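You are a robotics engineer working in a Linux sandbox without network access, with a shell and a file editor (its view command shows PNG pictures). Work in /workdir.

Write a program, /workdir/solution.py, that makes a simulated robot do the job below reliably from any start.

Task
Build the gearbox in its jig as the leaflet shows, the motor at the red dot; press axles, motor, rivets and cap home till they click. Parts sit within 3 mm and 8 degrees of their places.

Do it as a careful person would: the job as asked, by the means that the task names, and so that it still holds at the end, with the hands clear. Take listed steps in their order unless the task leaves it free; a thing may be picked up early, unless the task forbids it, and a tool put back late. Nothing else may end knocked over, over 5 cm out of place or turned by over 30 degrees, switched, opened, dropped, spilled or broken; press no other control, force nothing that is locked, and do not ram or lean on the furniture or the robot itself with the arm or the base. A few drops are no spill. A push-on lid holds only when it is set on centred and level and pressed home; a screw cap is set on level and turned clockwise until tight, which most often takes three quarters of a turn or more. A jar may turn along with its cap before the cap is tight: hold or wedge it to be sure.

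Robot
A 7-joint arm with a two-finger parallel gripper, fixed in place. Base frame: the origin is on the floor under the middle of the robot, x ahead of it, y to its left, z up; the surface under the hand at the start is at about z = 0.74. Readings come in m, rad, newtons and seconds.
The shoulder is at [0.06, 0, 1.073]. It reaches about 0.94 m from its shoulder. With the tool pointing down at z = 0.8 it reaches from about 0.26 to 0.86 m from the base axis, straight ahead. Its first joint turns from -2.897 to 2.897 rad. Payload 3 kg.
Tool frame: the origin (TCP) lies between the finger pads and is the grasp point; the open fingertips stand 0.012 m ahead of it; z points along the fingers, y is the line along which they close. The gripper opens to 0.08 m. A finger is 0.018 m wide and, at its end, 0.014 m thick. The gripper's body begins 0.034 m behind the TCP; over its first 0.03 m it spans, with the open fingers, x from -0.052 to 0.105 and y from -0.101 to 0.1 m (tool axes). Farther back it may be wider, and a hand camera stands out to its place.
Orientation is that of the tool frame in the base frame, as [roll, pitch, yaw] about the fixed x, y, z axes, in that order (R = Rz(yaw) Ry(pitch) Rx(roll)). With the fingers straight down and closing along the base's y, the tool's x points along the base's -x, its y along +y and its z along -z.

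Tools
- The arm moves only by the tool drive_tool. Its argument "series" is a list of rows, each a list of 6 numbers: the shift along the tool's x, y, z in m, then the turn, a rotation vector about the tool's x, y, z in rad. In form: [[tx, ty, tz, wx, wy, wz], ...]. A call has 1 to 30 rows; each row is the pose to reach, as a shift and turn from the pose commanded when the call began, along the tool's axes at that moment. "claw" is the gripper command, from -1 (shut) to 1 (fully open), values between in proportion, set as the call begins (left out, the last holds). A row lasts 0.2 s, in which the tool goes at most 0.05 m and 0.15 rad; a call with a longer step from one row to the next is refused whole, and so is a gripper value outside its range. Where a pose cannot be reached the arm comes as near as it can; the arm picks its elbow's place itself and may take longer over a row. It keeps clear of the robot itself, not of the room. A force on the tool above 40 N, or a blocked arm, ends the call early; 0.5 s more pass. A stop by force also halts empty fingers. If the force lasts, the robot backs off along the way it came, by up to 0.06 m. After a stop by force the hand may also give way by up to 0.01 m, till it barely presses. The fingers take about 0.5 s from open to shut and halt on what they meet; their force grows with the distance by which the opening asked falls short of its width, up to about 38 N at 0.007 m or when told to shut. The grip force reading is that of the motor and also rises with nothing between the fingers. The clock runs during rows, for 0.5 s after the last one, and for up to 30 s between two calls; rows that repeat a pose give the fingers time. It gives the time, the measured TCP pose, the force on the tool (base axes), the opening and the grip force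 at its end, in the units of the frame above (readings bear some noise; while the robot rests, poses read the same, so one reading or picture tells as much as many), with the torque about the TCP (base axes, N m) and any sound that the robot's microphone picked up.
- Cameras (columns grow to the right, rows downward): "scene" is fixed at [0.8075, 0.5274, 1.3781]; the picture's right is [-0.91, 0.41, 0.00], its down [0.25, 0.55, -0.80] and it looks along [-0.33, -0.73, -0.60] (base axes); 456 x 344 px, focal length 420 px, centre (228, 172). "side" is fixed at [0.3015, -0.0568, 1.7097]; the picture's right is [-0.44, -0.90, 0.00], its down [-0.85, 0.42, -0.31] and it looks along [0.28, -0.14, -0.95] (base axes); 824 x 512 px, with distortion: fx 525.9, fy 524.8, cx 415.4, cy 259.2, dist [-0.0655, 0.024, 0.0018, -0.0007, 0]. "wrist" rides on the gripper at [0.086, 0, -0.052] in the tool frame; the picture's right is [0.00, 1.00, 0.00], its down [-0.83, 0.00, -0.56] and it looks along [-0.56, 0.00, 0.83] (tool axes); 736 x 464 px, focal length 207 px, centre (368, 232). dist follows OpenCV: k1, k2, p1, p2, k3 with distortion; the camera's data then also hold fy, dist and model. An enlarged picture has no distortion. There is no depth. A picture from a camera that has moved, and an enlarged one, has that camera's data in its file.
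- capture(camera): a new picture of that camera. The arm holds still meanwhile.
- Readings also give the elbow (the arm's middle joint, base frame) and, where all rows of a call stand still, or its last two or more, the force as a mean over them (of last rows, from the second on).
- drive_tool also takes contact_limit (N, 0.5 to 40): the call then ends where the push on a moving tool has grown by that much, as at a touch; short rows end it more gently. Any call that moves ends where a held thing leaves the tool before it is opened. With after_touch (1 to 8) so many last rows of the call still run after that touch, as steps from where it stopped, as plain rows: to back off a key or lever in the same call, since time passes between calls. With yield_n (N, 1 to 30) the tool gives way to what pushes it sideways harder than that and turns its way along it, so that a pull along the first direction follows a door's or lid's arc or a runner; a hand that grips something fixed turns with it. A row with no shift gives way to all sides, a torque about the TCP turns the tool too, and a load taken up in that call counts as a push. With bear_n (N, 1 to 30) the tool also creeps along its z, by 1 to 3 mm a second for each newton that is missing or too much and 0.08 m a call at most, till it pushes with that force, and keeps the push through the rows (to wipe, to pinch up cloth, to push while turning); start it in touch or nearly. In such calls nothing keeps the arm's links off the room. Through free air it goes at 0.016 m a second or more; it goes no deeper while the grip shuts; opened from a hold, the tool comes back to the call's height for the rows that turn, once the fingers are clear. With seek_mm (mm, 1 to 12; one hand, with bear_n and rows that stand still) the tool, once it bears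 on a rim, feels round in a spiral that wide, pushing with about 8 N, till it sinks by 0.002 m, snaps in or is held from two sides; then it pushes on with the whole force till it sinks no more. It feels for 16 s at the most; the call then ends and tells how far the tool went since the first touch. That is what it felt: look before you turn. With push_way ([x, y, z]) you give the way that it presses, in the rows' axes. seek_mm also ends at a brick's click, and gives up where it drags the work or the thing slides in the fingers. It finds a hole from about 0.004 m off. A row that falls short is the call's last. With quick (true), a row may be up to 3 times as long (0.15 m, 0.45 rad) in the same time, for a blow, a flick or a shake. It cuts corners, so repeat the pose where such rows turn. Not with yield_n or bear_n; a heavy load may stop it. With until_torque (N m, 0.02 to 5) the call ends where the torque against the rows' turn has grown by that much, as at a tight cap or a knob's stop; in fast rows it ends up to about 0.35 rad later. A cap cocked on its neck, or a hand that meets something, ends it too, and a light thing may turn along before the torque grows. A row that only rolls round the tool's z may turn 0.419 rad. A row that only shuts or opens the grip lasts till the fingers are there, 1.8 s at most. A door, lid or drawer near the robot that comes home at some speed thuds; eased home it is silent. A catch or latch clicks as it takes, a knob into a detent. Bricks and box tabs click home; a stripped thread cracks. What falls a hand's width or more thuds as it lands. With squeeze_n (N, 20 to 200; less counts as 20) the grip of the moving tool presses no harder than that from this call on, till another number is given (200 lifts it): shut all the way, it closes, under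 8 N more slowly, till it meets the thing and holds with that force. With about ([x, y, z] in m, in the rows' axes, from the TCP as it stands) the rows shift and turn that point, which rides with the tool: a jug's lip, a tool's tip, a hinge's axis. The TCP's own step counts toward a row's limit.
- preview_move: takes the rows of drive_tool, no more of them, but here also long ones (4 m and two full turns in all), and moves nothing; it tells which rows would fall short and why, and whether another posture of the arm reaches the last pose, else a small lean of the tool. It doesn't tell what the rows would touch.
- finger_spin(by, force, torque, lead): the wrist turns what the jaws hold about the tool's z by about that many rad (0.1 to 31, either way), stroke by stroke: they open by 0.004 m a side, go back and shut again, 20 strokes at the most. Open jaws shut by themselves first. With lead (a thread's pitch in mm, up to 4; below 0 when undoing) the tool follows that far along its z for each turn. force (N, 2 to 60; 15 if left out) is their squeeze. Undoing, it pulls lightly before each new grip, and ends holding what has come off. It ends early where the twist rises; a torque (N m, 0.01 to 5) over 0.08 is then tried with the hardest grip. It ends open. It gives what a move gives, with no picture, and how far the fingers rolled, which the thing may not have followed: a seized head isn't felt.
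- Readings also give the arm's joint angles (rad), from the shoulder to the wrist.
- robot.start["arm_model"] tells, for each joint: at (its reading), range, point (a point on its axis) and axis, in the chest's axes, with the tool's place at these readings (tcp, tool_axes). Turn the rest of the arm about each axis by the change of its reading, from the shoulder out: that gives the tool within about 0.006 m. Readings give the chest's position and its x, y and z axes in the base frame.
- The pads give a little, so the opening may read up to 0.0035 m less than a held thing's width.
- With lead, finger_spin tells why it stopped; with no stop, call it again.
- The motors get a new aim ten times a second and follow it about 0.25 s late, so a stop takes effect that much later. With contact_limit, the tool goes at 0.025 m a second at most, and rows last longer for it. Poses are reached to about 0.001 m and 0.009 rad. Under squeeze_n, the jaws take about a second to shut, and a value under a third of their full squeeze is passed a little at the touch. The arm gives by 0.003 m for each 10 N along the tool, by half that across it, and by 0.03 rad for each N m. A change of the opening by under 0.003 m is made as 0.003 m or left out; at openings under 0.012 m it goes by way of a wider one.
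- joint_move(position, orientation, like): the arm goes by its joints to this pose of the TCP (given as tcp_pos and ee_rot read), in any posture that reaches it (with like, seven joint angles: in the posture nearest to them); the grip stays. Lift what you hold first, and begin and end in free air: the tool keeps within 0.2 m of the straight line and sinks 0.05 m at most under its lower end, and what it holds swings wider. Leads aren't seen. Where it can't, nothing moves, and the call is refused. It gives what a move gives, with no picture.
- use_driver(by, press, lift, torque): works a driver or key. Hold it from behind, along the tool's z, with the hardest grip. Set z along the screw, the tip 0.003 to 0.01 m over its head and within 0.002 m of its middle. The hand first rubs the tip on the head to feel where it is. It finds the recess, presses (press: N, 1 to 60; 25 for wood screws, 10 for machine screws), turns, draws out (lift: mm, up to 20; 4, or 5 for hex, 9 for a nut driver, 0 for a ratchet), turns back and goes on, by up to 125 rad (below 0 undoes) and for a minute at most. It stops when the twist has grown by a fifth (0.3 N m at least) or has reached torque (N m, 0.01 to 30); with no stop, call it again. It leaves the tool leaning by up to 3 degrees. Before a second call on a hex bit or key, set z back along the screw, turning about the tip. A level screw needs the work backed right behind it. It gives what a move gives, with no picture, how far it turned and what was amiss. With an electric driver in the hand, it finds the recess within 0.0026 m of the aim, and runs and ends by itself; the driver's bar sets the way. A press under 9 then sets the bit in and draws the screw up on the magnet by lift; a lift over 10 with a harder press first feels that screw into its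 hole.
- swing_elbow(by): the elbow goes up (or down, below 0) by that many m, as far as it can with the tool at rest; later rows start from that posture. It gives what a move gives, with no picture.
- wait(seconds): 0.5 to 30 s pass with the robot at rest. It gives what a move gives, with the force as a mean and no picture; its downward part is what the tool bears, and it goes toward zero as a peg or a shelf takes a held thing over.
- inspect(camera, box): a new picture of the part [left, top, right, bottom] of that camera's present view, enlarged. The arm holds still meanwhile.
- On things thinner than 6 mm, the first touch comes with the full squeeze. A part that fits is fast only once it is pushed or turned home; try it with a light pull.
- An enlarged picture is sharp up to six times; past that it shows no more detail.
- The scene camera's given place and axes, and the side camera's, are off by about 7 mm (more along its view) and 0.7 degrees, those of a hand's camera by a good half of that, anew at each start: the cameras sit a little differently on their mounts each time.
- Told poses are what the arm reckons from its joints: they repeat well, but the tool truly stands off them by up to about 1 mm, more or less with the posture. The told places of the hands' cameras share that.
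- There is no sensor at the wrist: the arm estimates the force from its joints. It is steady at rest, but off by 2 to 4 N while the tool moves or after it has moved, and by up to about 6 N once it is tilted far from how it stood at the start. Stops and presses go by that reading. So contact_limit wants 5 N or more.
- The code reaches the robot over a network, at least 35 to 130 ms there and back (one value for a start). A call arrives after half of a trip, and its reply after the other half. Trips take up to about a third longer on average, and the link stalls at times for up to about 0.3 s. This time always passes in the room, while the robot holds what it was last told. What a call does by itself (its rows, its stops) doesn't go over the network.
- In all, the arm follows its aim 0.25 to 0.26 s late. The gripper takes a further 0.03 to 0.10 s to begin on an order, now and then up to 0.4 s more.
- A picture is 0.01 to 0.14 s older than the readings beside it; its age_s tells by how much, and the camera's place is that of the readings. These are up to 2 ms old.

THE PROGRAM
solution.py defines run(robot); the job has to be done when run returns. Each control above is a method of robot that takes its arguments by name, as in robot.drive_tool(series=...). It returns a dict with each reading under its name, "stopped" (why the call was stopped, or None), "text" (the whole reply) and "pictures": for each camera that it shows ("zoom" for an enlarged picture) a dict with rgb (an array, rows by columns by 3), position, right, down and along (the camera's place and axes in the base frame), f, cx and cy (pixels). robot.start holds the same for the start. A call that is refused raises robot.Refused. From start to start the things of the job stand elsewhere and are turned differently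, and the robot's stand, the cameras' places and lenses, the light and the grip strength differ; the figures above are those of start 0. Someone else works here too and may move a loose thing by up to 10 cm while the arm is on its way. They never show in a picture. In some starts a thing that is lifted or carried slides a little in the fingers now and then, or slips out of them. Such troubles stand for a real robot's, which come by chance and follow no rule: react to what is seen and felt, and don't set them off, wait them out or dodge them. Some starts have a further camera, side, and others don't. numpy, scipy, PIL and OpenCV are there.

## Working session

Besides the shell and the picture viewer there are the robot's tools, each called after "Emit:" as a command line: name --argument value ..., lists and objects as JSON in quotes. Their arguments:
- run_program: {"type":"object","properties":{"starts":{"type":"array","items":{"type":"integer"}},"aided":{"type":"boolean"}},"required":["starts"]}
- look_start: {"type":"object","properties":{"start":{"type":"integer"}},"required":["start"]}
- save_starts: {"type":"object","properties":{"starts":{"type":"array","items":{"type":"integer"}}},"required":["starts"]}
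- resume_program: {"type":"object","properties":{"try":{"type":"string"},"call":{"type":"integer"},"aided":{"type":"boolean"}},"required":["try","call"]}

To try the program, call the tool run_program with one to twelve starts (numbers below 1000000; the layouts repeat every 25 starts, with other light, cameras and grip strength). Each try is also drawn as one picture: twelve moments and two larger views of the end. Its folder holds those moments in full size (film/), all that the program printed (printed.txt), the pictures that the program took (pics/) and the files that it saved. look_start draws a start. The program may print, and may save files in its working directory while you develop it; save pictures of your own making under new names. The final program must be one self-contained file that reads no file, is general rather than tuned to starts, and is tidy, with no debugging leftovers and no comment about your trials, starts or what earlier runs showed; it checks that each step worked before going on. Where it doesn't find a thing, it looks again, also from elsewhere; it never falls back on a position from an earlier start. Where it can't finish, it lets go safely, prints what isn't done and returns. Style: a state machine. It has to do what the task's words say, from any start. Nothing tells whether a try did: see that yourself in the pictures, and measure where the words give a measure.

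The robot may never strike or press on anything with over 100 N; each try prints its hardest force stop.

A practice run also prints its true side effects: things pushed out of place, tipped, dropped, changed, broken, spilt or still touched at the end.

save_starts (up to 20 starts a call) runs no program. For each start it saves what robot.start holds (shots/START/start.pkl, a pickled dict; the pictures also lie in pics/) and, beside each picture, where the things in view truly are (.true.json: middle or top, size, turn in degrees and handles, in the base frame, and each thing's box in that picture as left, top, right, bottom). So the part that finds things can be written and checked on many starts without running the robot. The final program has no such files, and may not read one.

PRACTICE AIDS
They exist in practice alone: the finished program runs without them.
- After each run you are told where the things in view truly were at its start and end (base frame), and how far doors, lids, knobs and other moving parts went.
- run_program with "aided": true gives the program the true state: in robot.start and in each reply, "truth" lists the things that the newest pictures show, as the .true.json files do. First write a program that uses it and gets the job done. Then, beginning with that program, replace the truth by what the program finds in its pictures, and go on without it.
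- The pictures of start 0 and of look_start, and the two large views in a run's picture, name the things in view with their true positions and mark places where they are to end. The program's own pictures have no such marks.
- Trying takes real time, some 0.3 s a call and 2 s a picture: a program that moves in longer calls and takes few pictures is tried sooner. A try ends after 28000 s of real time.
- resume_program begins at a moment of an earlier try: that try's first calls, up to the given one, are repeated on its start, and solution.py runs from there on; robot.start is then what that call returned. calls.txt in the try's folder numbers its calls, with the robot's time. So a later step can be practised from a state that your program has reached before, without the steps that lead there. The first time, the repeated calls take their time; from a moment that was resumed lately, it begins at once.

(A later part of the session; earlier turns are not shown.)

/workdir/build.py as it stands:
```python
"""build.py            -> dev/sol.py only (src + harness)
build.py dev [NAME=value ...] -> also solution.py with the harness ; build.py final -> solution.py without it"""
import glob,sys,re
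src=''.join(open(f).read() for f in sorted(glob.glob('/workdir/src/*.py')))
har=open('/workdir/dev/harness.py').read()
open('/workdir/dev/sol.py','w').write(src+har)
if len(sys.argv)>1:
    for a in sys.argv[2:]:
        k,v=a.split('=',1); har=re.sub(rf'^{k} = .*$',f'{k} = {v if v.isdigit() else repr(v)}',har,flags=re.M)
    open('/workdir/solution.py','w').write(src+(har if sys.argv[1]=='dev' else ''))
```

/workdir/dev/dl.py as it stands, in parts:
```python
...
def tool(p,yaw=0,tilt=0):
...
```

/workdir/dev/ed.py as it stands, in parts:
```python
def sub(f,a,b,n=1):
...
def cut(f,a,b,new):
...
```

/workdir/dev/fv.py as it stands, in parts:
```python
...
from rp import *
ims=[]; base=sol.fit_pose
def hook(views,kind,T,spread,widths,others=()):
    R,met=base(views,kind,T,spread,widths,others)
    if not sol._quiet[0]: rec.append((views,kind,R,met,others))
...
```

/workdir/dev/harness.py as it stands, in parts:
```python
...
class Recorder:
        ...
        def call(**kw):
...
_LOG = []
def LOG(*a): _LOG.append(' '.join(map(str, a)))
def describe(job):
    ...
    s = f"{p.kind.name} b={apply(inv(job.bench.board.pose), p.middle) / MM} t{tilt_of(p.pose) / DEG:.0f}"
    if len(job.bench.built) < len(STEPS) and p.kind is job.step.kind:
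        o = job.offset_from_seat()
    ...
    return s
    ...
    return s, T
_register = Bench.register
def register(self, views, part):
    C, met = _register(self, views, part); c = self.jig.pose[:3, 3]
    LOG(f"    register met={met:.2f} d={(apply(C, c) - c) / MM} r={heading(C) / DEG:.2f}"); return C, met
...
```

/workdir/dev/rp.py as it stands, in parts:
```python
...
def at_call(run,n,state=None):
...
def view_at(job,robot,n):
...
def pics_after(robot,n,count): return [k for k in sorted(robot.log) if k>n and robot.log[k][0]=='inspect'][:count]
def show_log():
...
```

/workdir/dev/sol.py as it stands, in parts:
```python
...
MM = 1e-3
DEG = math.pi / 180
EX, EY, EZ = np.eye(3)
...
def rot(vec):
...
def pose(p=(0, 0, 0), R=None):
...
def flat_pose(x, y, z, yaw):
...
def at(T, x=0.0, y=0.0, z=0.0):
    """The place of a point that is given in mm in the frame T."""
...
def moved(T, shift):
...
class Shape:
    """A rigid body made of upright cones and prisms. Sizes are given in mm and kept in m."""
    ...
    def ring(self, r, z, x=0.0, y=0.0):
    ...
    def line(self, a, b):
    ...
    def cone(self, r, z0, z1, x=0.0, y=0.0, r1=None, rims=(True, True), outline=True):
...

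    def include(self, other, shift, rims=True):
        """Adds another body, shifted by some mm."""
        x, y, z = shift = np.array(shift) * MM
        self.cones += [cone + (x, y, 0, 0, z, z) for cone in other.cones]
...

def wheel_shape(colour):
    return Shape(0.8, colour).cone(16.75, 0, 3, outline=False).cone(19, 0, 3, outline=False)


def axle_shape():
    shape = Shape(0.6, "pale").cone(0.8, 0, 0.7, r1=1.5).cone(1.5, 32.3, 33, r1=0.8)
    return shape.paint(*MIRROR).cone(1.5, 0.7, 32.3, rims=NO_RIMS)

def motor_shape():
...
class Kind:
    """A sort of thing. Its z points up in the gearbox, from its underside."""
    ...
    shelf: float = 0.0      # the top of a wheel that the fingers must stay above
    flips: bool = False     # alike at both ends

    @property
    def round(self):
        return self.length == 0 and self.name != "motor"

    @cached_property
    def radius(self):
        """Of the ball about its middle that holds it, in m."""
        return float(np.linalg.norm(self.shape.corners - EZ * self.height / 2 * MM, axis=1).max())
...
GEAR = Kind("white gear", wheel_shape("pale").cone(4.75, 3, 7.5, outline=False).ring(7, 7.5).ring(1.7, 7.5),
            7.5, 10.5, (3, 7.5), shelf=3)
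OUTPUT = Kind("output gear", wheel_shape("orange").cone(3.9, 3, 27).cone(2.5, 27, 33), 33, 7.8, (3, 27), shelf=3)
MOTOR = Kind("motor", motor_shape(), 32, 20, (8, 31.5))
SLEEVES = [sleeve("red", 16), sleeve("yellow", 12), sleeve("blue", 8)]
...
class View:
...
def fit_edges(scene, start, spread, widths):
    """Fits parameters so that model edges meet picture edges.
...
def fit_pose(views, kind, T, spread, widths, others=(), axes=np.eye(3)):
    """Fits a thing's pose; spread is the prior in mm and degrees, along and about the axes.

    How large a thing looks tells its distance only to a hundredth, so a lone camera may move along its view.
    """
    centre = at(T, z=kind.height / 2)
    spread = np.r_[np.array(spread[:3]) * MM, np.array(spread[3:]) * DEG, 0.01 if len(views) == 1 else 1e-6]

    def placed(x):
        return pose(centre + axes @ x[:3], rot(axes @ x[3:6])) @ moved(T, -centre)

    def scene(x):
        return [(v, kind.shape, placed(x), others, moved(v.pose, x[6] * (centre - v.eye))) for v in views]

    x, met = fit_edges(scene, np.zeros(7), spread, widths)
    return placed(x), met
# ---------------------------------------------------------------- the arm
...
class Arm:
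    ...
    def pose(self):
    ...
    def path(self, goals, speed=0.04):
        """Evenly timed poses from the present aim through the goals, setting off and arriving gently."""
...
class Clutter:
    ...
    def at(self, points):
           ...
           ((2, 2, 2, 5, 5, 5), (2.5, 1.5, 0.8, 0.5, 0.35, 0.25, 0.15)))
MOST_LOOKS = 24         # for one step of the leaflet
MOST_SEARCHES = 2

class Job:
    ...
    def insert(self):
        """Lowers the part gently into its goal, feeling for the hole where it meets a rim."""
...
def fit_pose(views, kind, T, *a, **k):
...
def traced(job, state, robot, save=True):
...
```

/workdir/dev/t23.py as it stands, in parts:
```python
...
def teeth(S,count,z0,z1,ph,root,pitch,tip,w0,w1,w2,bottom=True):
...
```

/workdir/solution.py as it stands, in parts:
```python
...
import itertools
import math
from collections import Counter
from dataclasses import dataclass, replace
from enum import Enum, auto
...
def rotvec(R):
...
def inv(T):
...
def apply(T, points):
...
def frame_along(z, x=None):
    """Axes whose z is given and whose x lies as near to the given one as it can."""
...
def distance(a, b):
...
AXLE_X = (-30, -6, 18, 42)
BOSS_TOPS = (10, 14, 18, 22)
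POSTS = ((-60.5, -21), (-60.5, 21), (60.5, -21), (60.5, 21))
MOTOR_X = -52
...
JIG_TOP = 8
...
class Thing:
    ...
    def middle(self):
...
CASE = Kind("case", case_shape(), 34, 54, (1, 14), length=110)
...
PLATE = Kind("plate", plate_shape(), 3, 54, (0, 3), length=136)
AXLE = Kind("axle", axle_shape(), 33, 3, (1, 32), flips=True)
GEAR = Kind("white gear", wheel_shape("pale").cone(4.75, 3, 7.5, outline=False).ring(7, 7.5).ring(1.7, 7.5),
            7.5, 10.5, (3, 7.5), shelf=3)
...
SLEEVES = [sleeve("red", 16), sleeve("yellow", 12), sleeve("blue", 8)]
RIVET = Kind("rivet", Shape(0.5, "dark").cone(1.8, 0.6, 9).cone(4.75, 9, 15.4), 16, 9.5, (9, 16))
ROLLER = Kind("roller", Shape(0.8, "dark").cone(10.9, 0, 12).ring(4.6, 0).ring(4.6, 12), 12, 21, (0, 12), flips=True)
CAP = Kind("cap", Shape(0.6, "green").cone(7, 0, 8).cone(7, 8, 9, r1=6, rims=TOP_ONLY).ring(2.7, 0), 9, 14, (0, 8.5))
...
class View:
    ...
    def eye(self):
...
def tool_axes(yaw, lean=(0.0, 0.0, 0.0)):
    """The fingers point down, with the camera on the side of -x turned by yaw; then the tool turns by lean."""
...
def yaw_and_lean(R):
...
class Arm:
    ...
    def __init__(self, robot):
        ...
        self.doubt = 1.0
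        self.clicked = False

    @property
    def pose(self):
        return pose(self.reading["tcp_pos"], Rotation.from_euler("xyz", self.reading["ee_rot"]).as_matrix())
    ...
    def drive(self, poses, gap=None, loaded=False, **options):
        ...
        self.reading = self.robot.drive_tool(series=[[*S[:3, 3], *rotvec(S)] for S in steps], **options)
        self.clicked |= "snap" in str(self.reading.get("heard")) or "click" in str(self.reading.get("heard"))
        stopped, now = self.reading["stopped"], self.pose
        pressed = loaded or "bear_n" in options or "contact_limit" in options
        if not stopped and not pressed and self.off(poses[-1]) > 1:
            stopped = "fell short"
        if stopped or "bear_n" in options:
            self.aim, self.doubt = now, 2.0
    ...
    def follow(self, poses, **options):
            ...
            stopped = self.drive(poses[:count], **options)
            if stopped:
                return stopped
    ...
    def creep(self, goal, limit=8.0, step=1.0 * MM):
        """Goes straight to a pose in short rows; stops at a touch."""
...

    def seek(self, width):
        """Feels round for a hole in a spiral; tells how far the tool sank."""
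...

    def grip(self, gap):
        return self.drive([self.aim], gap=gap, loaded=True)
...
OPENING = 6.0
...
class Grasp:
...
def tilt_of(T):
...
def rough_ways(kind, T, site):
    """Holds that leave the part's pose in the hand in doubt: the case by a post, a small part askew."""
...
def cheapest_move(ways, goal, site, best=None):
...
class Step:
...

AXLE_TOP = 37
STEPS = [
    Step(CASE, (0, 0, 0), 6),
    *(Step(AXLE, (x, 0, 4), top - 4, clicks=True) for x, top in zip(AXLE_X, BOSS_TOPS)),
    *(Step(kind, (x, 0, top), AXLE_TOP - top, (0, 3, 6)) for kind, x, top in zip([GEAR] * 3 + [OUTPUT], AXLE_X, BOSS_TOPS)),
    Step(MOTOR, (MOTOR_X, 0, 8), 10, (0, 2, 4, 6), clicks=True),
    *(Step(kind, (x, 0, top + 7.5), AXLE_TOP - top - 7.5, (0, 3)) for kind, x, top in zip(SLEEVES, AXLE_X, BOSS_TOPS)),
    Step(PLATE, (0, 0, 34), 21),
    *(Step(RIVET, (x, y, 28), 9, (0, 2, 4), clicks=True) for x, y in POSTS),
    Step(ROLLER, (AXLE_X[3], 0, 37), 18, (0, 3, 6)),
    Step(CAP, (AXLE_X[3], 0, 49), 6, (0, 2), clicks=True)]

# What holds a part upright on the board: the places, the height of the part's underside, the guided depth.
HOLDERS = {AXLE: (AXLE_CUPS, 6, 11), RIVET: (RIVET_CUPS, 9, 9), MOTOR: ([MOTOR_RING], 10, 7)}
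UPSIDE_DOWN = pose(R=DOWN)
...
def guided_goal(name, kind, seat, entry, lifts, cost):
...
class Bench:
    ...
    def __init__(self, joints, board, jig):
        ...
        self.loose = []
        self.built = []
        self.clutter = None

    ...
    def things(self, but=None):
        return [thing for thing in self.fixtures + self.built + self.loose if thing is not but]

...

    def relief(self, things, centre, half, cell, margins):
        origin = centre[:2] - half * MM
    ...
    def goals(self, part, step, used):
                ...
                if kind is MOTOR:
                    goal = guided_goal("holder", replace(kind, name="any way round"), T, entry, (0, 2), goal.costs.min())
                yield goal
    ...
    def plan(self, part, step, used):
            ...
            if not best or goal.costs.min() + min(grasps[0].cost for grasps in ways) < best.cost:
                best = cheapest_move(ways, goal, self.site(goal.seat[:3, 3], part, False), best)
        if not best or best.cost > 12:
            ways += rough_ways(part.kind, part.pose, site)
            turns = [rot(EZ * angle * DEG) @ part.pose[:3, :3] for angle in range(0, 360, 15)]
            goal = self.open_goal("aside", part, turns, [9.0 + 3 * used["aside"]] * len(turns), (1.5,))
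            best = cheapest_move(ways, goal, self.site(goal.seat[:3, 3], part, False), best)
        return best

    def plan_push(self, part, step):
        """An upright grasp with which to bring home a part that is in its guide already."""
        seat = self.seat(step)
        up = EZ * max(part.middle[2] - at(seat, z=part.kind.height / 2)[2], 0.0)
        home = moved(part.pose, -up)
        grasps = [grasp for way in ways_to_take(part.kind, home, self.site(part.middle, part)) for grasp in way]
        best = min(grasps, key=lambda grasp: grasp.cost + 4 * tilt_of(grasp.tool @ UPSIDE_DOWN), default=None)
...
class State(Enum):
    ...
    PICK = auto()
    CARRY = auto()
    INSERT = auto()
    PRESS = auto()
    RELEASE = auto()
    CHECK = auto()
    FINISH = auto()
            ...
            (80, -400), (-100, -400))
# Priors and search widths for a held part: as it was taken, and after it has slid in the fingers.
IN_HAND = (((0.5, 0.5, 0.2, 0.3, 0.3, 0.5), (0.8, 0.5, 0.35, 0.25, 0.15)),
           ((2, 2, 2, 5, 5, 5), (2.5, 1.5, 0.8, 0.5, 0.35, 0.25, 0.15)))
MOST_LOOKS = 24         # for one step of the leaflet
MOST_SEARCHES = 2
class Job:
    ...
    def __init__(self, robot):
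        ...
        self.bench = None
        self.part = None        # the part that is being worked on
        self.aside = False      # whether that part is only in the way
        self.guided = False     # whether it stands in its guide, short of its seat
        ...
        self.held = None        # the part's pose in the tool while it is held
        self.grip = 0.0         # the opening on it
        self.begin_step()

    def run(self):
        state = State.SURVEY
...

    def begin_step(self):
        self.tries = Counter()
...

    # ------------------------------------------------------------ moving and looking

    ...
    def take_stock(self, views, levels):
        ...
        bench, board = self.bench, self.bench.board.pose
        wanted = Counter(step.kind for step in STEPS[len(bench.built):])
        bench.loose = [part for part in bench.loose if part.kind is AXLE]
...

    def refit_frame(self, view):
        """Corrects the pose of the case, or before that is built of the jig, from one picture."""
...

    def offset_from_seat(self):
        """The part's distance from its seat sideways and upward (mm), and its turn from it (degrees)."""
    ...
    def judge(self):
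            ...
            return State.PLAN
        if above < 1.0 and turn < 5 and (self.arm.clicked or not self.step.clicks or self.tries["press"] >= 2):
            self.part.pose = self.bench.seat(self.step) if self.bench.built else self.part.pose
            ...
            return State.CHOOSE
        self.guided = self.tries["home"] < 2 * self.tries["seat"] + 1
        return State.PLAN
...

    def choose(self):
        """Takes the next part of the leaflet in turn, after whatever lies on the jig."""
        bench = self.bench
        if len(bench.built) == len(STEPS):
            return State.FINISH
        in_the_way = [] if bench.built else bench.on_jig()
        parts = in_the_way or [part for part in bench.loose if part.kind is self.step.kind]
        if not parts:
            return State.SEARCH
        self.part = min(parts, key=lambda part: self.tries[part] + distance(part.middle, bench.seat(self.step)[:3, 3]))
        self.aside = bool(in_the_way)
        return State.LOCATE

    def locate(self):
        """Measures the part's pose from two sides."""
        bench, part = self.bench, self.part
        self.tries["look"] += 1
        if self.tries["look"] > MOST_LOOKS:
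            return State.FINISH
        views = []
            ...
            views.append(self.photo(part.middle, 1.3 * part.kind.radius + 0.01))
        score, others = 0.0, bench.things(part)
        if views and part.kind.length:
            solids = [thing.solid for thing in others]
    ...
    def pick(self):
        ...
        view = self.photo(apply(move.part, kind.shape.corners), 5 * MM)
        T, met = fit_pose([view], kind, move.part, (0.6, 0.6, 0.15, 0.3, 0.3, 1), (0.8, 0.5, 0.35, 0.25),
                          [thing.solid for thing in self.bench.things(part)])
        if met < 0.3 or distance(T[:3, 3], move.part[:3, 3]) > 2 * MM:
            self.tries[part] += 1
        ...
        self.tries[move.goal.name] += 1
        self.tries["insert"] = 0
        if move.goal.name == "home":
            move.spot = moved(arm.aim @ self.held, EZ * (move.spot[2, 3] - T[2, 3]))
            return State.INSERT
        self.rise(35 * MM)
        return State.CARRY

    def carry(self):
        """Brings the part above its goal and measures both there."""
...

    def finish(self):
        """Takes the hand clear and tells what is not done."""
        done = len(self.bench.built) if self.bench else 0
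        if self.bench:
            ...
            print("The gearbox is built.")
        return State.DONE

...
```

```bash
cd /workdir; cat dev/ed.py; cat > /tmp/e1.py <<'E'
import sys; sys.path.insert(0,'/workdir/dev')
from ed import *
sub('b_shape','''    def include(self, other, shift, rims=True):
        """Adds another body, shifted by some mm."""
''','''    def teeth(self, count, z0, z1, phase=0.0):
        """A gear of module 1: its solid core, the top edges of its teeth and the feet of their tips."""
        r = count / 2
        flank = [(r - 1.25, 0.8 + count / 180), (r, 0.78), (r + 1, 0.35)]
        tooth = [(x, -y, 0) for x, y in flank] + [(x, y, 0) for x, y in flank[::-1]]
        corners = [rot(EZ * 2 * math.pi * (i + phase) / count) @ corner for i in range(count) for corner in tooth]
        for i, (a, b) in enumerate(zip(corners, corners[1:] + corners[:1])):
            for z in (z0, z1) if i % 6 == 2 and z0 == 0 else (z1,):
                self.line(a + z * EZ, b + z * EZ)
        return self.cone(r - 1.25, z0, z1, rims=(False, False), outline=False)

    def include(self, other, shift=(0, 0, 0), rims=True):
        """Adds another body, shifted by some mm."""
''')
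sub('c_models','''def wheel_shape(colour):
    return Shape(0.8, colour).cone(16.75, 0, 3, outline=False).cone(19, 0, 3, outline=False)
''','''def wheel_shape(colour):
    return Shape(0.8, colour).cone(16.75, 0, 3, outline=False).cone(19, 0, 3, outline=False)


def with_shaft(shape):
    return shape.cone(3.9, 3, 27).cone(2.5, 27, 33)
''')
sub('c_models','''    flips: bool = False     # alike at both ends

    @property
    def round(self):
        return self.length == 0 and self.name != "motor"
''','''    flips: bool = False     # alike at both ends
    flats: bool = False     # a small part that is not round
    toothed: Shape = None   # a gear's shape with its teeth
    pitch: float = 0.0      # the turn in degrees after which the teeth repeat

    @property
    def round(self):
        return not self.length and not self.flats
''')
sub('c_models','''            7.5, 10.5, (3, 7.5), shelf=3)
OUTPUT = Kind("output gear", wheel_shape("orange").cone(3.9, 3, 27).cone(2.5, 27, 33), 33, 7.8, (3, 27), shelf=3)
MOTOR = Kind("motor", motor_shape(), 32, 20, (8, 31.5))''','''            7.5, 10.5, (3, 7.5), shelf=3, toothed=Shape(0.8).teeth(36, 0, 3, 0.5).teeth(12, 3, 7.5).ring(1.7, 7.5), pitch=30)
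OUTPUT = Kind("output gear", with_shaft(wheel_shape("orange")), 33, 7.8, (3, 27), shelf=3,
              toothed=with_shaft(Shape(0.8).teeth(36, 0, 3)), pitch=10)
MOTOR = Kind("motor", motor_shape(), 32, 20, (8, 31.5), flats=True)''')
sub('d_view','''    How large a thing looks tells its distance only to a hundredth, so a lone camera may move along its view.
    """
    centre = at(T, z=kind.height / 2)
    spread = np.r_[np.array(spread[:3]) * MM, np.array(spread[3:]) * DEG, 0.01 if len(views) == 1 else 1e-6]
''','''    How large a thing looks tells its distance only to a hundredth, so a lone camera may move along its view.
    A gear's teeth are fitted too, but how they stand is no part of its pose.
    """
    centre = at(T, z=kind.height / 2)
    spread = np.r_[np.array(spread[:3]) * MM, np.array(spread[3:]) * DEG,
                   0.01 if len(views) == 1 else 1e-6, 5 * DEG if kind.toothed else 1e-6]
''')
sub('d_view','''        return [(v, kind.shape, placed(x), others, moved(v.pose, x[6] * (centre - v.eye))) for v in views]

    x, met = fit_edges(scene, np.zeros(7), spread, widths)
''','''        return [(v, kind.toothed or kind.shape, placed(x) @ flat_pose(0, 0, 0, x[7]), others,
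                 moved(v.pose, x[6] * (centre - v.eye))) for v in views]

    x, met = max((fit_edges(scene, np.r_[np.zeros(7), phase * DEG], spread, widths)
                  for phase in np.arange(0, kind.pitch + 0.1 if not kind.pitch else kind.pitch, 3.34)), key=lambda fit: fit[1])
'''.replace("np.arange(0, kind.pitch + 0.1 if not kind.pitch else kind.pitch, 3.34)","np.arange(0, max(kind.pitch, 1), 3.34)"))
E
python /tmp/e1.py; python build.py; sed -i 's/def hook(views,kind,T,spread,widths,others=()):/def hook(views,kind,T,spread,widths,others=(),**k):/; s/R,met=base(views,kind,T,spread,widths,others)/R,met=base(views,kind,T,spread,widths,others,**k)/' dev/fv.py; cd dev; cat > t24.py <<'E'
from dims import *
run='017_start0'
for n in (167,185,203,221):
    job,st,robot=at_call(run,n,'CARRY'); v=[view_at(job,robot,k) for k in pics_after(robot,robot.n,2)][1]; p=job.part; t=time.time()
    ax=v.tool[:3,:3]
    for pr in (((0.5,0.3,0.25,0.5,1,0.5),(0.8,0.5,0.35,0.25,0.15)),((1.5,0.3,3,1,6,1),(2.5,1.5,0.8,0.5,0.35,0.25,0.15))):
        sol.fit_pose([v],p.kind,v.tool@job.held,*pr,axes=ax)
    for dz in (2,4):
        sol.fit_pose([v],p.kind,moved(v.tool@job.held,EZ*dz*MM),*pr,axes=ax)
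    print(n,round(time.time()-t,1)); show_log()
for n in (157,175,211):
    job,st,robot=at_call(run,n,'LOCATE'); t=time.time(); traced(job,st,robot,False); show_log()
for n in (161,179,215):
    job,st,robot=at_call(run,n,'PICK'); t=time.time(); traced(job,st,robot,False); show_log()
E
python t24.py 2>&1 | cut -c1-140
```

```text
def sub(f,a,b,n=1):
    f='/workdir/src/'+f if '/' not in f else f
    s=open(f).read(); assert s.count(a)>=1,(f,a); open(f,'w').write(s.replace(a,b) if n==0 else s.replace(a,b,n))
def cut(f,a,b,new):
    "replaces from the start of a up to the start of b (None: the end)"
    f='/workdir/src/'+f if '/' not in f else f
    s=open(f).read(); i=s.index(a); j=len(s) if b is None else s.index(b,i+1); open(f,'w').write(s[:i]+new+s[j:])
Traceback (most recent call last):
  File "/workdir/dev/t24.py", line 7, in <module>
    sol.fit_pose([v],p.kind,v.tool@job.held,*pr,axes=ax)
    ~~~~~~~~~~~~^^^^^^^^^^^^^^^^^^^^^^^^^^^^^^^^^^^^^^^^
  File "/workdir/dev/fv.py", line 6, in hook
    if not sol._quiet[0]: rec.append((views,kind,R,met,others))
                          ^^^
NameError: name 'rec' is not definedTraceback (most recent call last):
  File "/tmp/e1.py", line 3, in <module>
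    sub('b_shape','''    def include(self, other, shift, rims=True):
    ~~~^^^^^^^^^^^^^^^^^^^^^^^^^^^^^^^^^^^^^^^^^^^^^^^^^^^^^^^^^^^^^
            """Adds another body, shifted by some mm."""
            ^^^^^^^^^^^^^^^^^^^^^^^^^^^^^^^^^^^^^^^^^^^^
    ...<12 lines>...
            """Adds another body, shifted by some mm."""
            ^^^^^^^^^^^^^^^^^^^^^^^^^^^^^^^^^^^^^^^^^^^^
    ''')
    ^^^^
  File "/workdir/dev/ed.py", line 3, in sub
    s=open(f).read(); assert s.count(a)>=1,(f,a); open(f,'w').write(s.replace(a,b) if n==0 else s.replace(a,b,n))
      ~~~~^^^
FileNotFoundError: [Errno 2] No such file or directory: '/workdir/src/b_shape'
```

```bash
cd /workdir; sed -i "s#f='/workdir/src/'+f if '/' not in f else f#f='/workdir/src/'+f.removesuffix('.py')+'.py' if '/' not in f else f#" dev/ed.py; sed -i 's/^ims=\[\]; base=sol.fit_pose/ims=[]; rec=[]; base=sol.fit_pose/' dev/fv.py; python /tmp/e1.py; python build.py; cd dev; python t24.py 2>&1 | cut -c1-140
```

```text
167 0.6
    fit white gear met=0.91 d=[-0.048  0.498  0.22 ] r=[-0.394  0.566  0.017]
    fit white gear met=0.70 d=[-0.052  0.048  0.543] r=[0.041 0.807 0.078]
    fit white gear met=0.91 d=[-0.044 -0.035 -1.394] r=[-0.409  0.636  0.075]
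    fit white gear met=0.42 d=[-0.117 -1.858  1.248] r=[-9.239 -0.983  0.038]
185 0.6
    fit white gear met=0.86 d=[0.122 0.278 0.126] r=[-0.099  0.506 -0.015]
    fit white gear met=0.83 d=[-0.044  0.102  0.299] r=[-0.148  0.412 -0.051]
    fit white gear met=0.86 d=[-0.129  0.02  -1.613] r=[-0.088  0.54  -0.052]
    fit white gear met=0.48 d=[-0.525  0.104 -1.508] r=[-15.152  15.245   0.172]
203 0.6
    fit white gear met=0.88 d=[0.168 0.196 0.124] r=[-0.958  0.75   0.021]
    fit white gear met=0.87 d=[-0.051 -0.029  0.35 ] r=[-1.001  0.755 -0.05 ]
    fit white gear met=0.87 d=[-0.111 -0.092 -1.588] r=[-0.999  0.756 -0.05 ]
    fit white gear met=0.42 d=[-1.442 -1.594 -1.201] r=[-16.964  16.382   0.124]
221 0.3
    fit output gear met=0.71 d=[0.624 0.114 0.293] r=[1.043 0.183 0.016]
    fit output gear met=0.71 d=[-0.001  0.105  0.747] r=[1.077 0.18  0.052]
    fit output gear met=0.71 d=[-0.101  0.104 -1.177] r=[1.076 0.2   0.05 ]
    fit output gear met=0.71 d=[-0.189  0.103 -3.116] r=[1.076 0.212 0.05 ]
[157] LOCATE->PLAN white gear b=[-125.669   54.594   17.864] t0 q3=-0.21 cpu=3.5 t=268
    identify white gear score=0.81 d=[-0.821  0.625 -1.255] tilt=0
[175] LOCATE->PLAN white gear b=[-75.485  54.463  18.313] t0 q3=-0.24 cpu=4.0 t=299
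    identify white gear score=0.83 d=[-0.965  0.247  0.385] tilt=0
[211] LOCATE->PLAN output gear b=[ 26.668 -19.354  22.524] t0 q3=-0.30 cpu=1.6 t=354
    identify output gear score=0.76 d=[-1.145  0.588  2.362] tilt=0
[161] PICK->CARRY white gear b=[-125.657   54.579   17.86 ] t0 gap=9.9 q3=-0.21 cpu=0.4 t=277
    fit white gear met=0.94 d=[-0.207 -0.123  0.003] r=[-0.024 -0.125 -0.036]
[179] PICK->CARRY white gear b=[-75.474  54.463  18.284] t0 gap=9.9 q3=-0.22 cpu=0.4 t=309
    fit white gear met=0.95 d=[-0.213  0.065 -0.007] r=[-0.046 -0.088  0.094]
[215] PICK->CARRY output gear b=[ 26.679 -19.38   22.312] t0 gap=7.1 q3=-0.25 cpu=0.2 t=366
    fit output gear met=0.88 d=[-0.033  0.206 -0.006] r=[-0.165 -0.663  0.014]
```

```bash
cd /workdir; cat > /tmp/e2.py <<'E'
import sys; sys.path.insert(0,'/workdir/dev')
from ed import *
# ---- arm: sounds
sub('e_arm','''        self.clicked = False

    @property
    def pose''','''        self.clicked = False    # whether a part has snapped in since this was last cleared
        self.popped = False     # whether a part has come out of its snap since then

    @property
    def pose''')
sub('e_arm','''        self.clicked |= "snap" in str(self.reading.get("heard")) or "click" in str(self.reading.get("heard"))
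''','''        for sound in re.findall("snap|click|pop", str(self.reading.get("heard"))):
            self.popped |= sound == "pop" and not self.clicked
            self.clicked = sound != "pop"
''')
cut('e_arm','    def seek(self, width):','    def grip(self, gap):','')
sub('e_arm','''pressed = loaded or "bear_n" in options or "contact_limit" in options''','''pressed = loaded or "contact_limit" in options''')
sub('e_arm','''if stopped or "bear_n" in options:''','''if stopped:''')
sub('a_head','import math\n','import math\nimport re\n')
# ---- bench
cut('i_bench','AXLE_TOP = 37','# What holds a part','''AXLE_TOP = 37
STEPS = [
    Step(CASE, (0, 0, 0), 6),
    *(Step(AXLE, (x, 0, 4), top - 4, clicks=True) for x, top in zip(AXLE_X, BOSS_TOPS)),
    *(Step(GEAR, (x, 0, top), AXLE_TOP - top, (9, 11)) for x, top in zip(AXLE_X[:3], BOSS_TOPS)),
    Step(OUTPUT, (AXLE_X[3], 0, BOSS_TOPS[3]), AXLE_TOP - BOSS_TOPS[3], (4, 7)),
    Step(MOTOR, (MOTOR_X, 0, 9.4), 9, (0, 2, 4, 5.5), clicks=True),
    *(Step(kind, (x, 0, top + 7.5), AXLE_TOP - top - 7.5, (4, 6)) for kind, x, top in zip(SLEEVES, AXLE_X, BOSS_TOPS)),
    Step(PLATE, (0, 0, 34), 21),
    *(Step(RIVET, (x, y, 28), 9, (0, 2, 4), clicks=True) for x, y in POSTS),
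    Step(ROLLER, (AXLE_X[3], 0, 37), 18, (0, 3, 6)),
    Step(CAP, (AXLE_X[3], 0, 49), 6, (0, 2), clicks=True)]

''')
sub('i_bench','''        self.built = []
''','''        self.built = {}         # the part of each step that is done
''')
sub('i_bench','self.fixtures + self.built + self.loose if','[*self.fixtures, *self.built.values(), *self.loose] if')
cut('i_bench','    def register(self','    def relief(self','''    def register(self, views, fixture):
        """What makes told poses true near the jig or the board, in the posture of these views."""
        whole = near = fixture.kind.shape
        if fixture is self.jig and self.built:
            near = Shape()
            for step in self.built:
                near.include(step.kind.shape, np.add(step.seat, (0, 0, JIG_TOP)), rims=not step.kind.toothed)
            whole = Shape().include(near).include(whole)
        solids = [part.solid for part in self.loose if distance(part.middle, fixture.middle) < 0.2]

        def error(x):
            return fixture.pose @ flat_pose(*x) @ inv(fixture.pose)

        x = np.zeros(4)
        for shape, spread, widths in ((whole, (1.5, 1.5, 0.5, 0.3), (2, 1.3, 0.8, 0.5)),
                                      (near, (0.4, 0.4, 0.1, 0.3), (0.5, 0.35, 0.25))):
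            x, met = fit_edges(lambda x: [(v, shape, fixture.pose, solids, error(x) @ v.pose) for v in views],
                               x, np.array(spread) * (MM, MM, MM, DEG), widths)
        return error(x) if met > 0.25 else np.eye(4), met

    def on_jig(self, part):
        return (np.abs(apply(inv(self.jig.pose), part.middle)[:2]) < np.array([76, 42]) * MM + min(part.kind.radius, 0.03) / 2).all()

    def undo(self, step):
        """Counts a step as not done, and with it those whose parts keep the hand from its part."""
        for later in STEPS[STEPS.index(step):]:
            covers = later.kind is PLATE or later.seat[:2] == step.seat[:2] and later.kind is not GEAR
            if covers and later in self.built:
                self.loose.append(self.built.pop(later))

''')
sub('i_bench','''guided_goal("holder", replace(kind, name="any way round"), T''','''guided_goal("holder", replace(kind, flats=False), T''')
sub('i_bench','''            ways += rough_ways(part.kind, part.pose, site)
            turns = [rot(EZ * angle * DEG) @ part.pose[:3, :3] for angle in range(0, 360, 15)]
            goal = self.open_goal("aside", part, turns, [9.0 + 3 * used["aside"]] * len(turns), (1.5,))
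            best = cheapest_move(ways, goal, self.site(goal.seat[:3, 3], part, False), best)
        return best
''','''            ways += rough_ways(part.kind, part.pose, site)
            best = self.plan_onward(part, ways, self.aside_goal(part, 9.0 + 3 * used["aside"]), best)
        return best

    def aside_goal(self, part, cost=0.0):
        """A free spot, with the part leaning as it does now."""
        turns = [rot(EZ * angle * DEG) @ part.pose[:3, :3] for angle in range(0, 360, 15)]
        return self.open_goal("aside", part, turns, [cost] * len(turns), (1.5, 10, 20, 35))

    def plan_onward(self, part, ways, goal, best=None):
        return cheapest_move(ways, goal, self.site(goal.seat[:3, 3], part, False), best)
''')
sub('i_bench','''                best = cheapest_move(ways, goal, self.site(goal.seat[:3, 3], part, False), best)
        if not best or''','''                best = self.plan_onward(part, ways, goal, best)
        if not best or''')
# ---- job
sub('j_job','''    CARRY = auto()
''','''    CARRY = auto()
    ALIGN = auto()
''')
sub('j_job','''    PRESS = auto()
''','''    PRESS = auto()
    WITHDRAW = auto()
''')
cut('j_job','# Priors and search widths for a held','MOST_LOOKS','''# Where a part that has met a rim is tried next, in mm toward the camera and across.
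RETRIES = ((0, 0), (0, 0), (0.8, 0), (-0.8, 0), (0, 0.8), (0, -0.8), (1.6, 0), (-1.6, 0),
           (1, 1.2), (-1, -1.2), (1, -1.2), (-1, 1.2))
''')
sub('j_job','''        self.part = None        # the part that is being worked on
''','''        self.step = None
        self.part = None        # the part that is being worked on
''')
sub('j_job','''        self.grip = 0.0         # the opening on it
        self.begin_step()
''','''        self.grip = 0.0         # the opening on it
        self.error = np.eye(4)  # what makes told poses true at the goal
        self.begin_step(STEPS[0])
''')
cut('j_job','    def begin_step(self):','    # ------------------------------------------------------------ moving','''    def begin_step(self, step):
        self.step = step
        self.tries = Counter()
        self.doubted = []
        self.looked_from = []
        self.arm.clicked = False

''')
sub('j_job','''wanted = Counter(step.kind for step in STEPS[len(bench.built):])''','''wanted = Counter(step.kind for step in STEPS if step not in bench.built)''')
cut('j_job','    def refit_frame(self','    def offset_from_seat','''    def close_up(self, fixture, points):
        """A close picture of some points on the jig or the board; also measures the error of told poses there."""
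        views = [self.photo(np.vstack(fixture.blocks), 3 * MM), self.photo(points, 8 * MM)]
        self.error, _ = self.bench.register(views, fixture)
        return views[1]

    def find_in_hand(self, view):
        """Measures how the part sits between the fingers; it may have slid down in them."""
        T, axes = view.tool @ self.held, frame_along(-EZ, view.tool[:3, 0])
        kept = fit_pose([view], self.part.kind, T, (0.5, 0.3, 0.25, 0.5, 1, 0.5), (0.8, 0.5, 0.35, 0.25, 0.15), axes=axes)
        slid = max((fit_pose([view], self.part.kind, moved(T, -EZ * depth * MM), (0.7, 0.3, 1.5, 0.7, 4, 0.7),
                             (1.2, 0.8, 0.5, 0.35, 0.25, 0.15), axes=axes) for depth in (0, 2.5, 5, 8)), key=lambda fit: fit[1])
        T, met = slid if slid[1] > kept[1] + 0.08 else kept
        if met > 0.3:
            self.held = inv(view.tool) @ T

    def in_hand(self):
        """The present hold, as the only way to take the part."""
        self.part.pose = self.arm.aim @ self.held
        return [[Grasp(0.0, self.arm.aim, self.part.pose, self.move.width)]]

    def lower(self, tool, enough):
        """Lowers the tool to a pose, or to so far above it, easing the part past a rim. Tells whether it got there."""
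        arm = self.arm
        for _ in range(4):
            touched = arm.creep(tool, 7, 1.2 * MM)
            short = arm.pose[2, 3] - tool[2, 3]
            if not touched or short < enough:
                return True
            if self.lost() or arm.press(9, min(short, 2.5 * MM)) < min(short - 0.7 * MM, 1.5 * MM):
                break
        return False

''')
cut('j_job','''        if above < 1.0 and turn''','''        self.guided = self.tries["home"]''','''        fast = self.arm.clicked or not self.step.clicks or self.tries["press"] >= 2
        if fast and above < (2.0 if self.arm.clicked else 1.3) and turn < 5:
            self.part.pose = self.bench.seat(self.step)
            self.bench.loose.remove(self.part)
            self.bench.built[self.step] = self.part
            return State.CHOOSE
''')
cut('j_job','    def choose(self):','    def locate(self):','''    def choose(self):
        """Takes the next part of the leaflet in turn, after whatever else lies on the jig."""
        bench = self.bench
        step = next((step for step in STEPS if step not in bench.built), None)
        if step is None:
            return State.FINISH
        if step is not self.step:
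            self.begin_step(step)
        in_the_way = [part for part in bench.loose if part.kind is not step.kind and bench.on_jig(part)
                      and not (bench.built and self.tries[part] >= 2)]
        parts = [part for part in bench.loose if part.kind is step.kind]
        self.aside = bool(in_the_way)
        if in_the_way:
            self.part = min(in_the_way, key=lambda part: self.tries[part] - part.middle[2])
        elif parts:
            self.part = min(parts, key=lambda part: self.tries[part] + distance(part.middle, bench.seat(step)[:3, 3]))
        return State.LOCATE if in_the_way or parts else State.SEARCH

''')
sub('j_job','''        score, others = 0.0, bench.things(part)
''','''        if views and bench.built and bench.on_jig(part):
            error, _ = bench.register(views, bench.jig)
            for view in views:
                view.pose = error @ view.pose
        score, others = 0.0, bench.things(part)
''')
sub('j_job','(0.6, 0.6, 0.15, 0.3, 0.3, 1), (0.8, 0.5, 0.35, 0.25),','(0.8, 0.8, 0.15, 0.3, 0.3, 1), (1.2, 0.8, 0.5, 0.35, 0.25),')
sub('j_job','distance(T[:3, 3], move.part[:3, 3]) > 2 * MM','distance(T[:3, 3], move.part[:3, 3]) > 2.5 * MM')
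sub('j_job','''        self.tries["insert"] = 0
        if move.goal.name == "home":
            move.spot = moved(arm.aim @ self.held, EZ * (move.spot[2, 3] - T[2, 3]))
''','''        self.tries["insert"] = 0
        self.error = np.eye(4)
        if move.goal.name == "home":
            move.spot = moved(arm.aim @ self.held, EZ * (move.spot[2, 3] - T[2, 3]))
''')
cut('j_job','    def carry(self):','    def finish(self):','''    def above_goal(self, height):
        """The tool's pose with the part so far above where it begins to be guided."""
        goal, spot = self.move.goal, self.move.spot
        top = max(goal.seat[2, 3] + goal.entry - spot[2, 3], 0.0) if goal.entry else 0.0
        return inv(self.error) @ moved(spot, EZ * (top + height)) @ inv(self.held)

    def dropped(self):
        self.held = None
        self.bench.loose.remove(self.part)
        self.rise(30 * MM)
        return State.SEARCH

    def carry(self):
        """Brings the part above its goal."""
        if not self.lost():
            self.travel(self.above_goal(10 * MM))
        if self.lost():
            return self.dropped()
        return State.ALIGN if self.move.goal.entry else State.INSERT

    def align(self):
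        """Measures the part in the hand and the goal under it, and brings the one over the other."""
        arm, bench, part, goal = self.arm, self.bench, self.part, self.move.goal
        before = self.held
        part.pose = arm.pose @ before
        points = np.vstack([*part.blocks, moved(goal.seat, EZ * goal.entry)[:3, 3]])
        self.find_in_hand(self.close_up(bench.jig if goal.name == "seat" else bench.board, points))
        slip = self.held @ inv(before)
        if np.linalg.norm(rotvec(slip)) > 4 * DEG:
            self.move = bench.plan_onward(part, self.in_hand(), goal) or self.move
            self.tries["slip"] += 1
            return State.CARRY if self.tries["slip"] % 4 else State.WITHDRAW
        toward, across = RETRIES[self.tries["insert"]]
        self.shift = frame_along(-EZ, arm.aim[:3, 0]) @ (toward, across, 0) * MM
        arm.move(moved(self.above_goal(3 * MM), self.shift), speed=0.004, rest=1)
        return State.INSERT

    def insert(self):
        """Lowers the part gently into its goal."""
        arm, move, goal = self.arm, self.move, self.move.goal
        tool = inv(self.error) @ move.spot @ inv(self.held)
        lift = move.spot[2, 3] - goal.seat[2, 3]
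        clicks = goal.name in ("seat", "home") and self.step.clicks
        arm.clicked = arm.popped = False
        if not goal.entry:
            arm.creep(tool, 7, 1.2 * MM)
            return State.RELEASE
        tool = moved(tool, self.shift * (goal.name != "home"))
        arrived = self.lower(tool, max(goal.entry - lift - 3 * MM, MM) if clicks else MM)
        if self.lost():
            return self.dropped()
        if goal.name == "home" or arrived:
            upright = tilt_of(tool @ UPSIDE_DOWN) < 15 * DEG and lift < 0.5 * MM
            return State.PRESS if clicks and (upright or goal.name == "home") else State.RELEASE
        self.tries["insert"] += 1
        arm.move(moved(arm.aim, EZ * max(self.above_goal(4 * MM)[2, 3] - arm.aim[2, 3], 3 * MM)), speed=0.004, rest=2)
        return State.ALIGN if self.tries["insert"] < len(RETRIES) else State.WITHDRAW

    def press(self):
        """Presses the held part home till it clicks."""
        self.tries["press"] += 1
        tool = inv(self.error) @ self.move.spot @ inv(self.held)
        self.arm.press(32, self.arm.pose[2, 3] - tool[2, 3] + 3 * MM)
        return State.RELEASE

    def withdraw(self):
        """Takes a part that will not go in to a free spot, to begin with it anew."""
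        self.rise(20 * MM)
        ways = self.in_hand()
        self.move = self.bench.plan_onward(self.part, ways, self.bench.aside_goal(self.part))
        self.error = np.eye(4)
        return State.CARRY if self.move else State.FINISH

    def release(self):
        """Opens a little and backs off upward."""
        arm, bench, part, goal = self.arm, self.bench, self.part, self.move.goal
        part.pose = self.error @ arm.pose @ self.held
        arm.grip(self.move.width * MM + (OPENING - 2) * MM)
        self.held = None
        self.rise(max(25 * MM, np.vstack(part.blocks)[:, 2].max() + 25 * MM - arm.aim[2, 3]))
        if goal.name not in ("seat", "home"):
            if goal.entry:
                part.pose = moved(part.pose, goal.seat[:3, 3] - self.move.spot[:3, 3])
            return State.CHOOSE if self.aside else State.LOCATE
        return State.CHECK

    def check(self):
        """Looks whether the part sits where the leaflet shows it, and heeds a snap that was heard to come undone."""
        bench, part, step = self.bench, self.part, self.step
        kind, seat = part.kind, bench.seat(step)
        above = np.clip(self.offset_from_seat()[1], 0, step.entry) * MM
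        view = self.close_up(bench.jig, np.vstack([apply(seat, kind.shape.corners), part.middle]))
        view.pose = self.error @ view.pose
        solids = [thing.solid for thing in bench.things(part)]
        spread = (0.6, 0.6, 1, 0.5, 0.5, 0.5) if kind.length else (0.2, 0.2, 1.5, 1, 1, 1)
        T, met = max((fit_pose([view], kind, moved(seat, EZ * lift), spread, (1, 0.6, 0.4, 0.25), solids)
                      for lift in np.arange(0, above + 1.5 * MM, 2.5 * MM)), key=lambda fit: fit[1])
        if met > 0.4:
            part.pose = T
        following = self.judge() if met > 0.4 else State.LOCATE
        if self.arm.popped:
            self.arm.popped = False
            for other in [other for other in bench.built if other.kind is AXLE]:
                if kind is PLATE or other.seat[:2] == step.seat[:2]:
                    bench.undo(other)
                    following = State.CHOOSE
        return following

''')
sub('j_job','''        self.error = np.eye(4)  # what''','''        self.shift = np.zeros(3)    # of this try from where the goal was measured
        self.error = np.eye(4)  # what''')
cut('j_job','''        done = len(self.bench.built)''','''        return State.DONE''','''        left = [step.kind.name for step in STEPS if not self.bench or step not in self.bench.built]
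        if self.bench:
            self.travel(pose(self.bench.free_spot() + 0.22 * EZ, tool_axes(yaw_and_lean(self.arm.aim)[0])))
        print("Not built in: " + ", ".join(left) if left else "The gearbox is built.")
''')
sub('/workdir/dev/harness.py','''def register(self, views, part):
    C, met = _register(self, views, part); c = self.jig.pose[:3, 3]''','''def register(self, views, fixture):
    C, met = _register(self, views, fixture); c = fixture.pose[:3, 3]''')
sub('/workdir/dev/harness.py','''    if len(job.bench.built) < len(STEPS) and p.kind is job.step.kind:''','''    if p.kind is job.step.kind:''')
sub('/workdir/dev/harness.py','''_register = Bench''','''_fih = Job.find_in_hand
def find_in_hand(self, view):
    b = self.held; n = len(_LOG); _fih(self, view); mets = [l.split('met=')[1][:4] for l in _LOG[n:]]; del _LOG[n:]; z = self.part.kind.height / 2
    LOG(f"    hand {' '.join(mets)} d={(at(self.held, z=z) - at(b, z=z)) / MM} r={rotvec(self.held @ inv(b)) / DEG}")
Job.find_in_hand = find_in_hand
_register = Bench''')
E
python /tmp/e2.py; python build.py dev; python -c "
import sys; sys.path.insert(0,'dev'); import sol"; python -m pyflakes solution.py 2>/dev/null | head
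```

```text
(no output)
```

```bash
cd /workdir; cat > /tmp/e3.py <<'E'
import sys; sys.path.insert(0,'/workdir/dev')
from ed import *
cut('j_job','        slip = self.held @ inv(before)','        toward, across =','''        if np.linalg.norm(rotvec(self.held @ inv(before))) > 4 * DEG:
            self.tries["insert"] += 1
            move = self.tries["insert"] < len(RETRIES) and bench.plan_onward(part, self.in_hand(), goal)
            self.move = move or self.move
            return State.CARRY if move else State.WITHDRAW
''')
sub('j_job','MOST_SEARCHES = 2','MOST_SEARCHES = 3')
sub('j_job','MOST_LOOKS = 24 ','MOST_LOOKS = 12 ')
E
python /tmp/e3.py; python build.py dev
```

```text
(no output)
```

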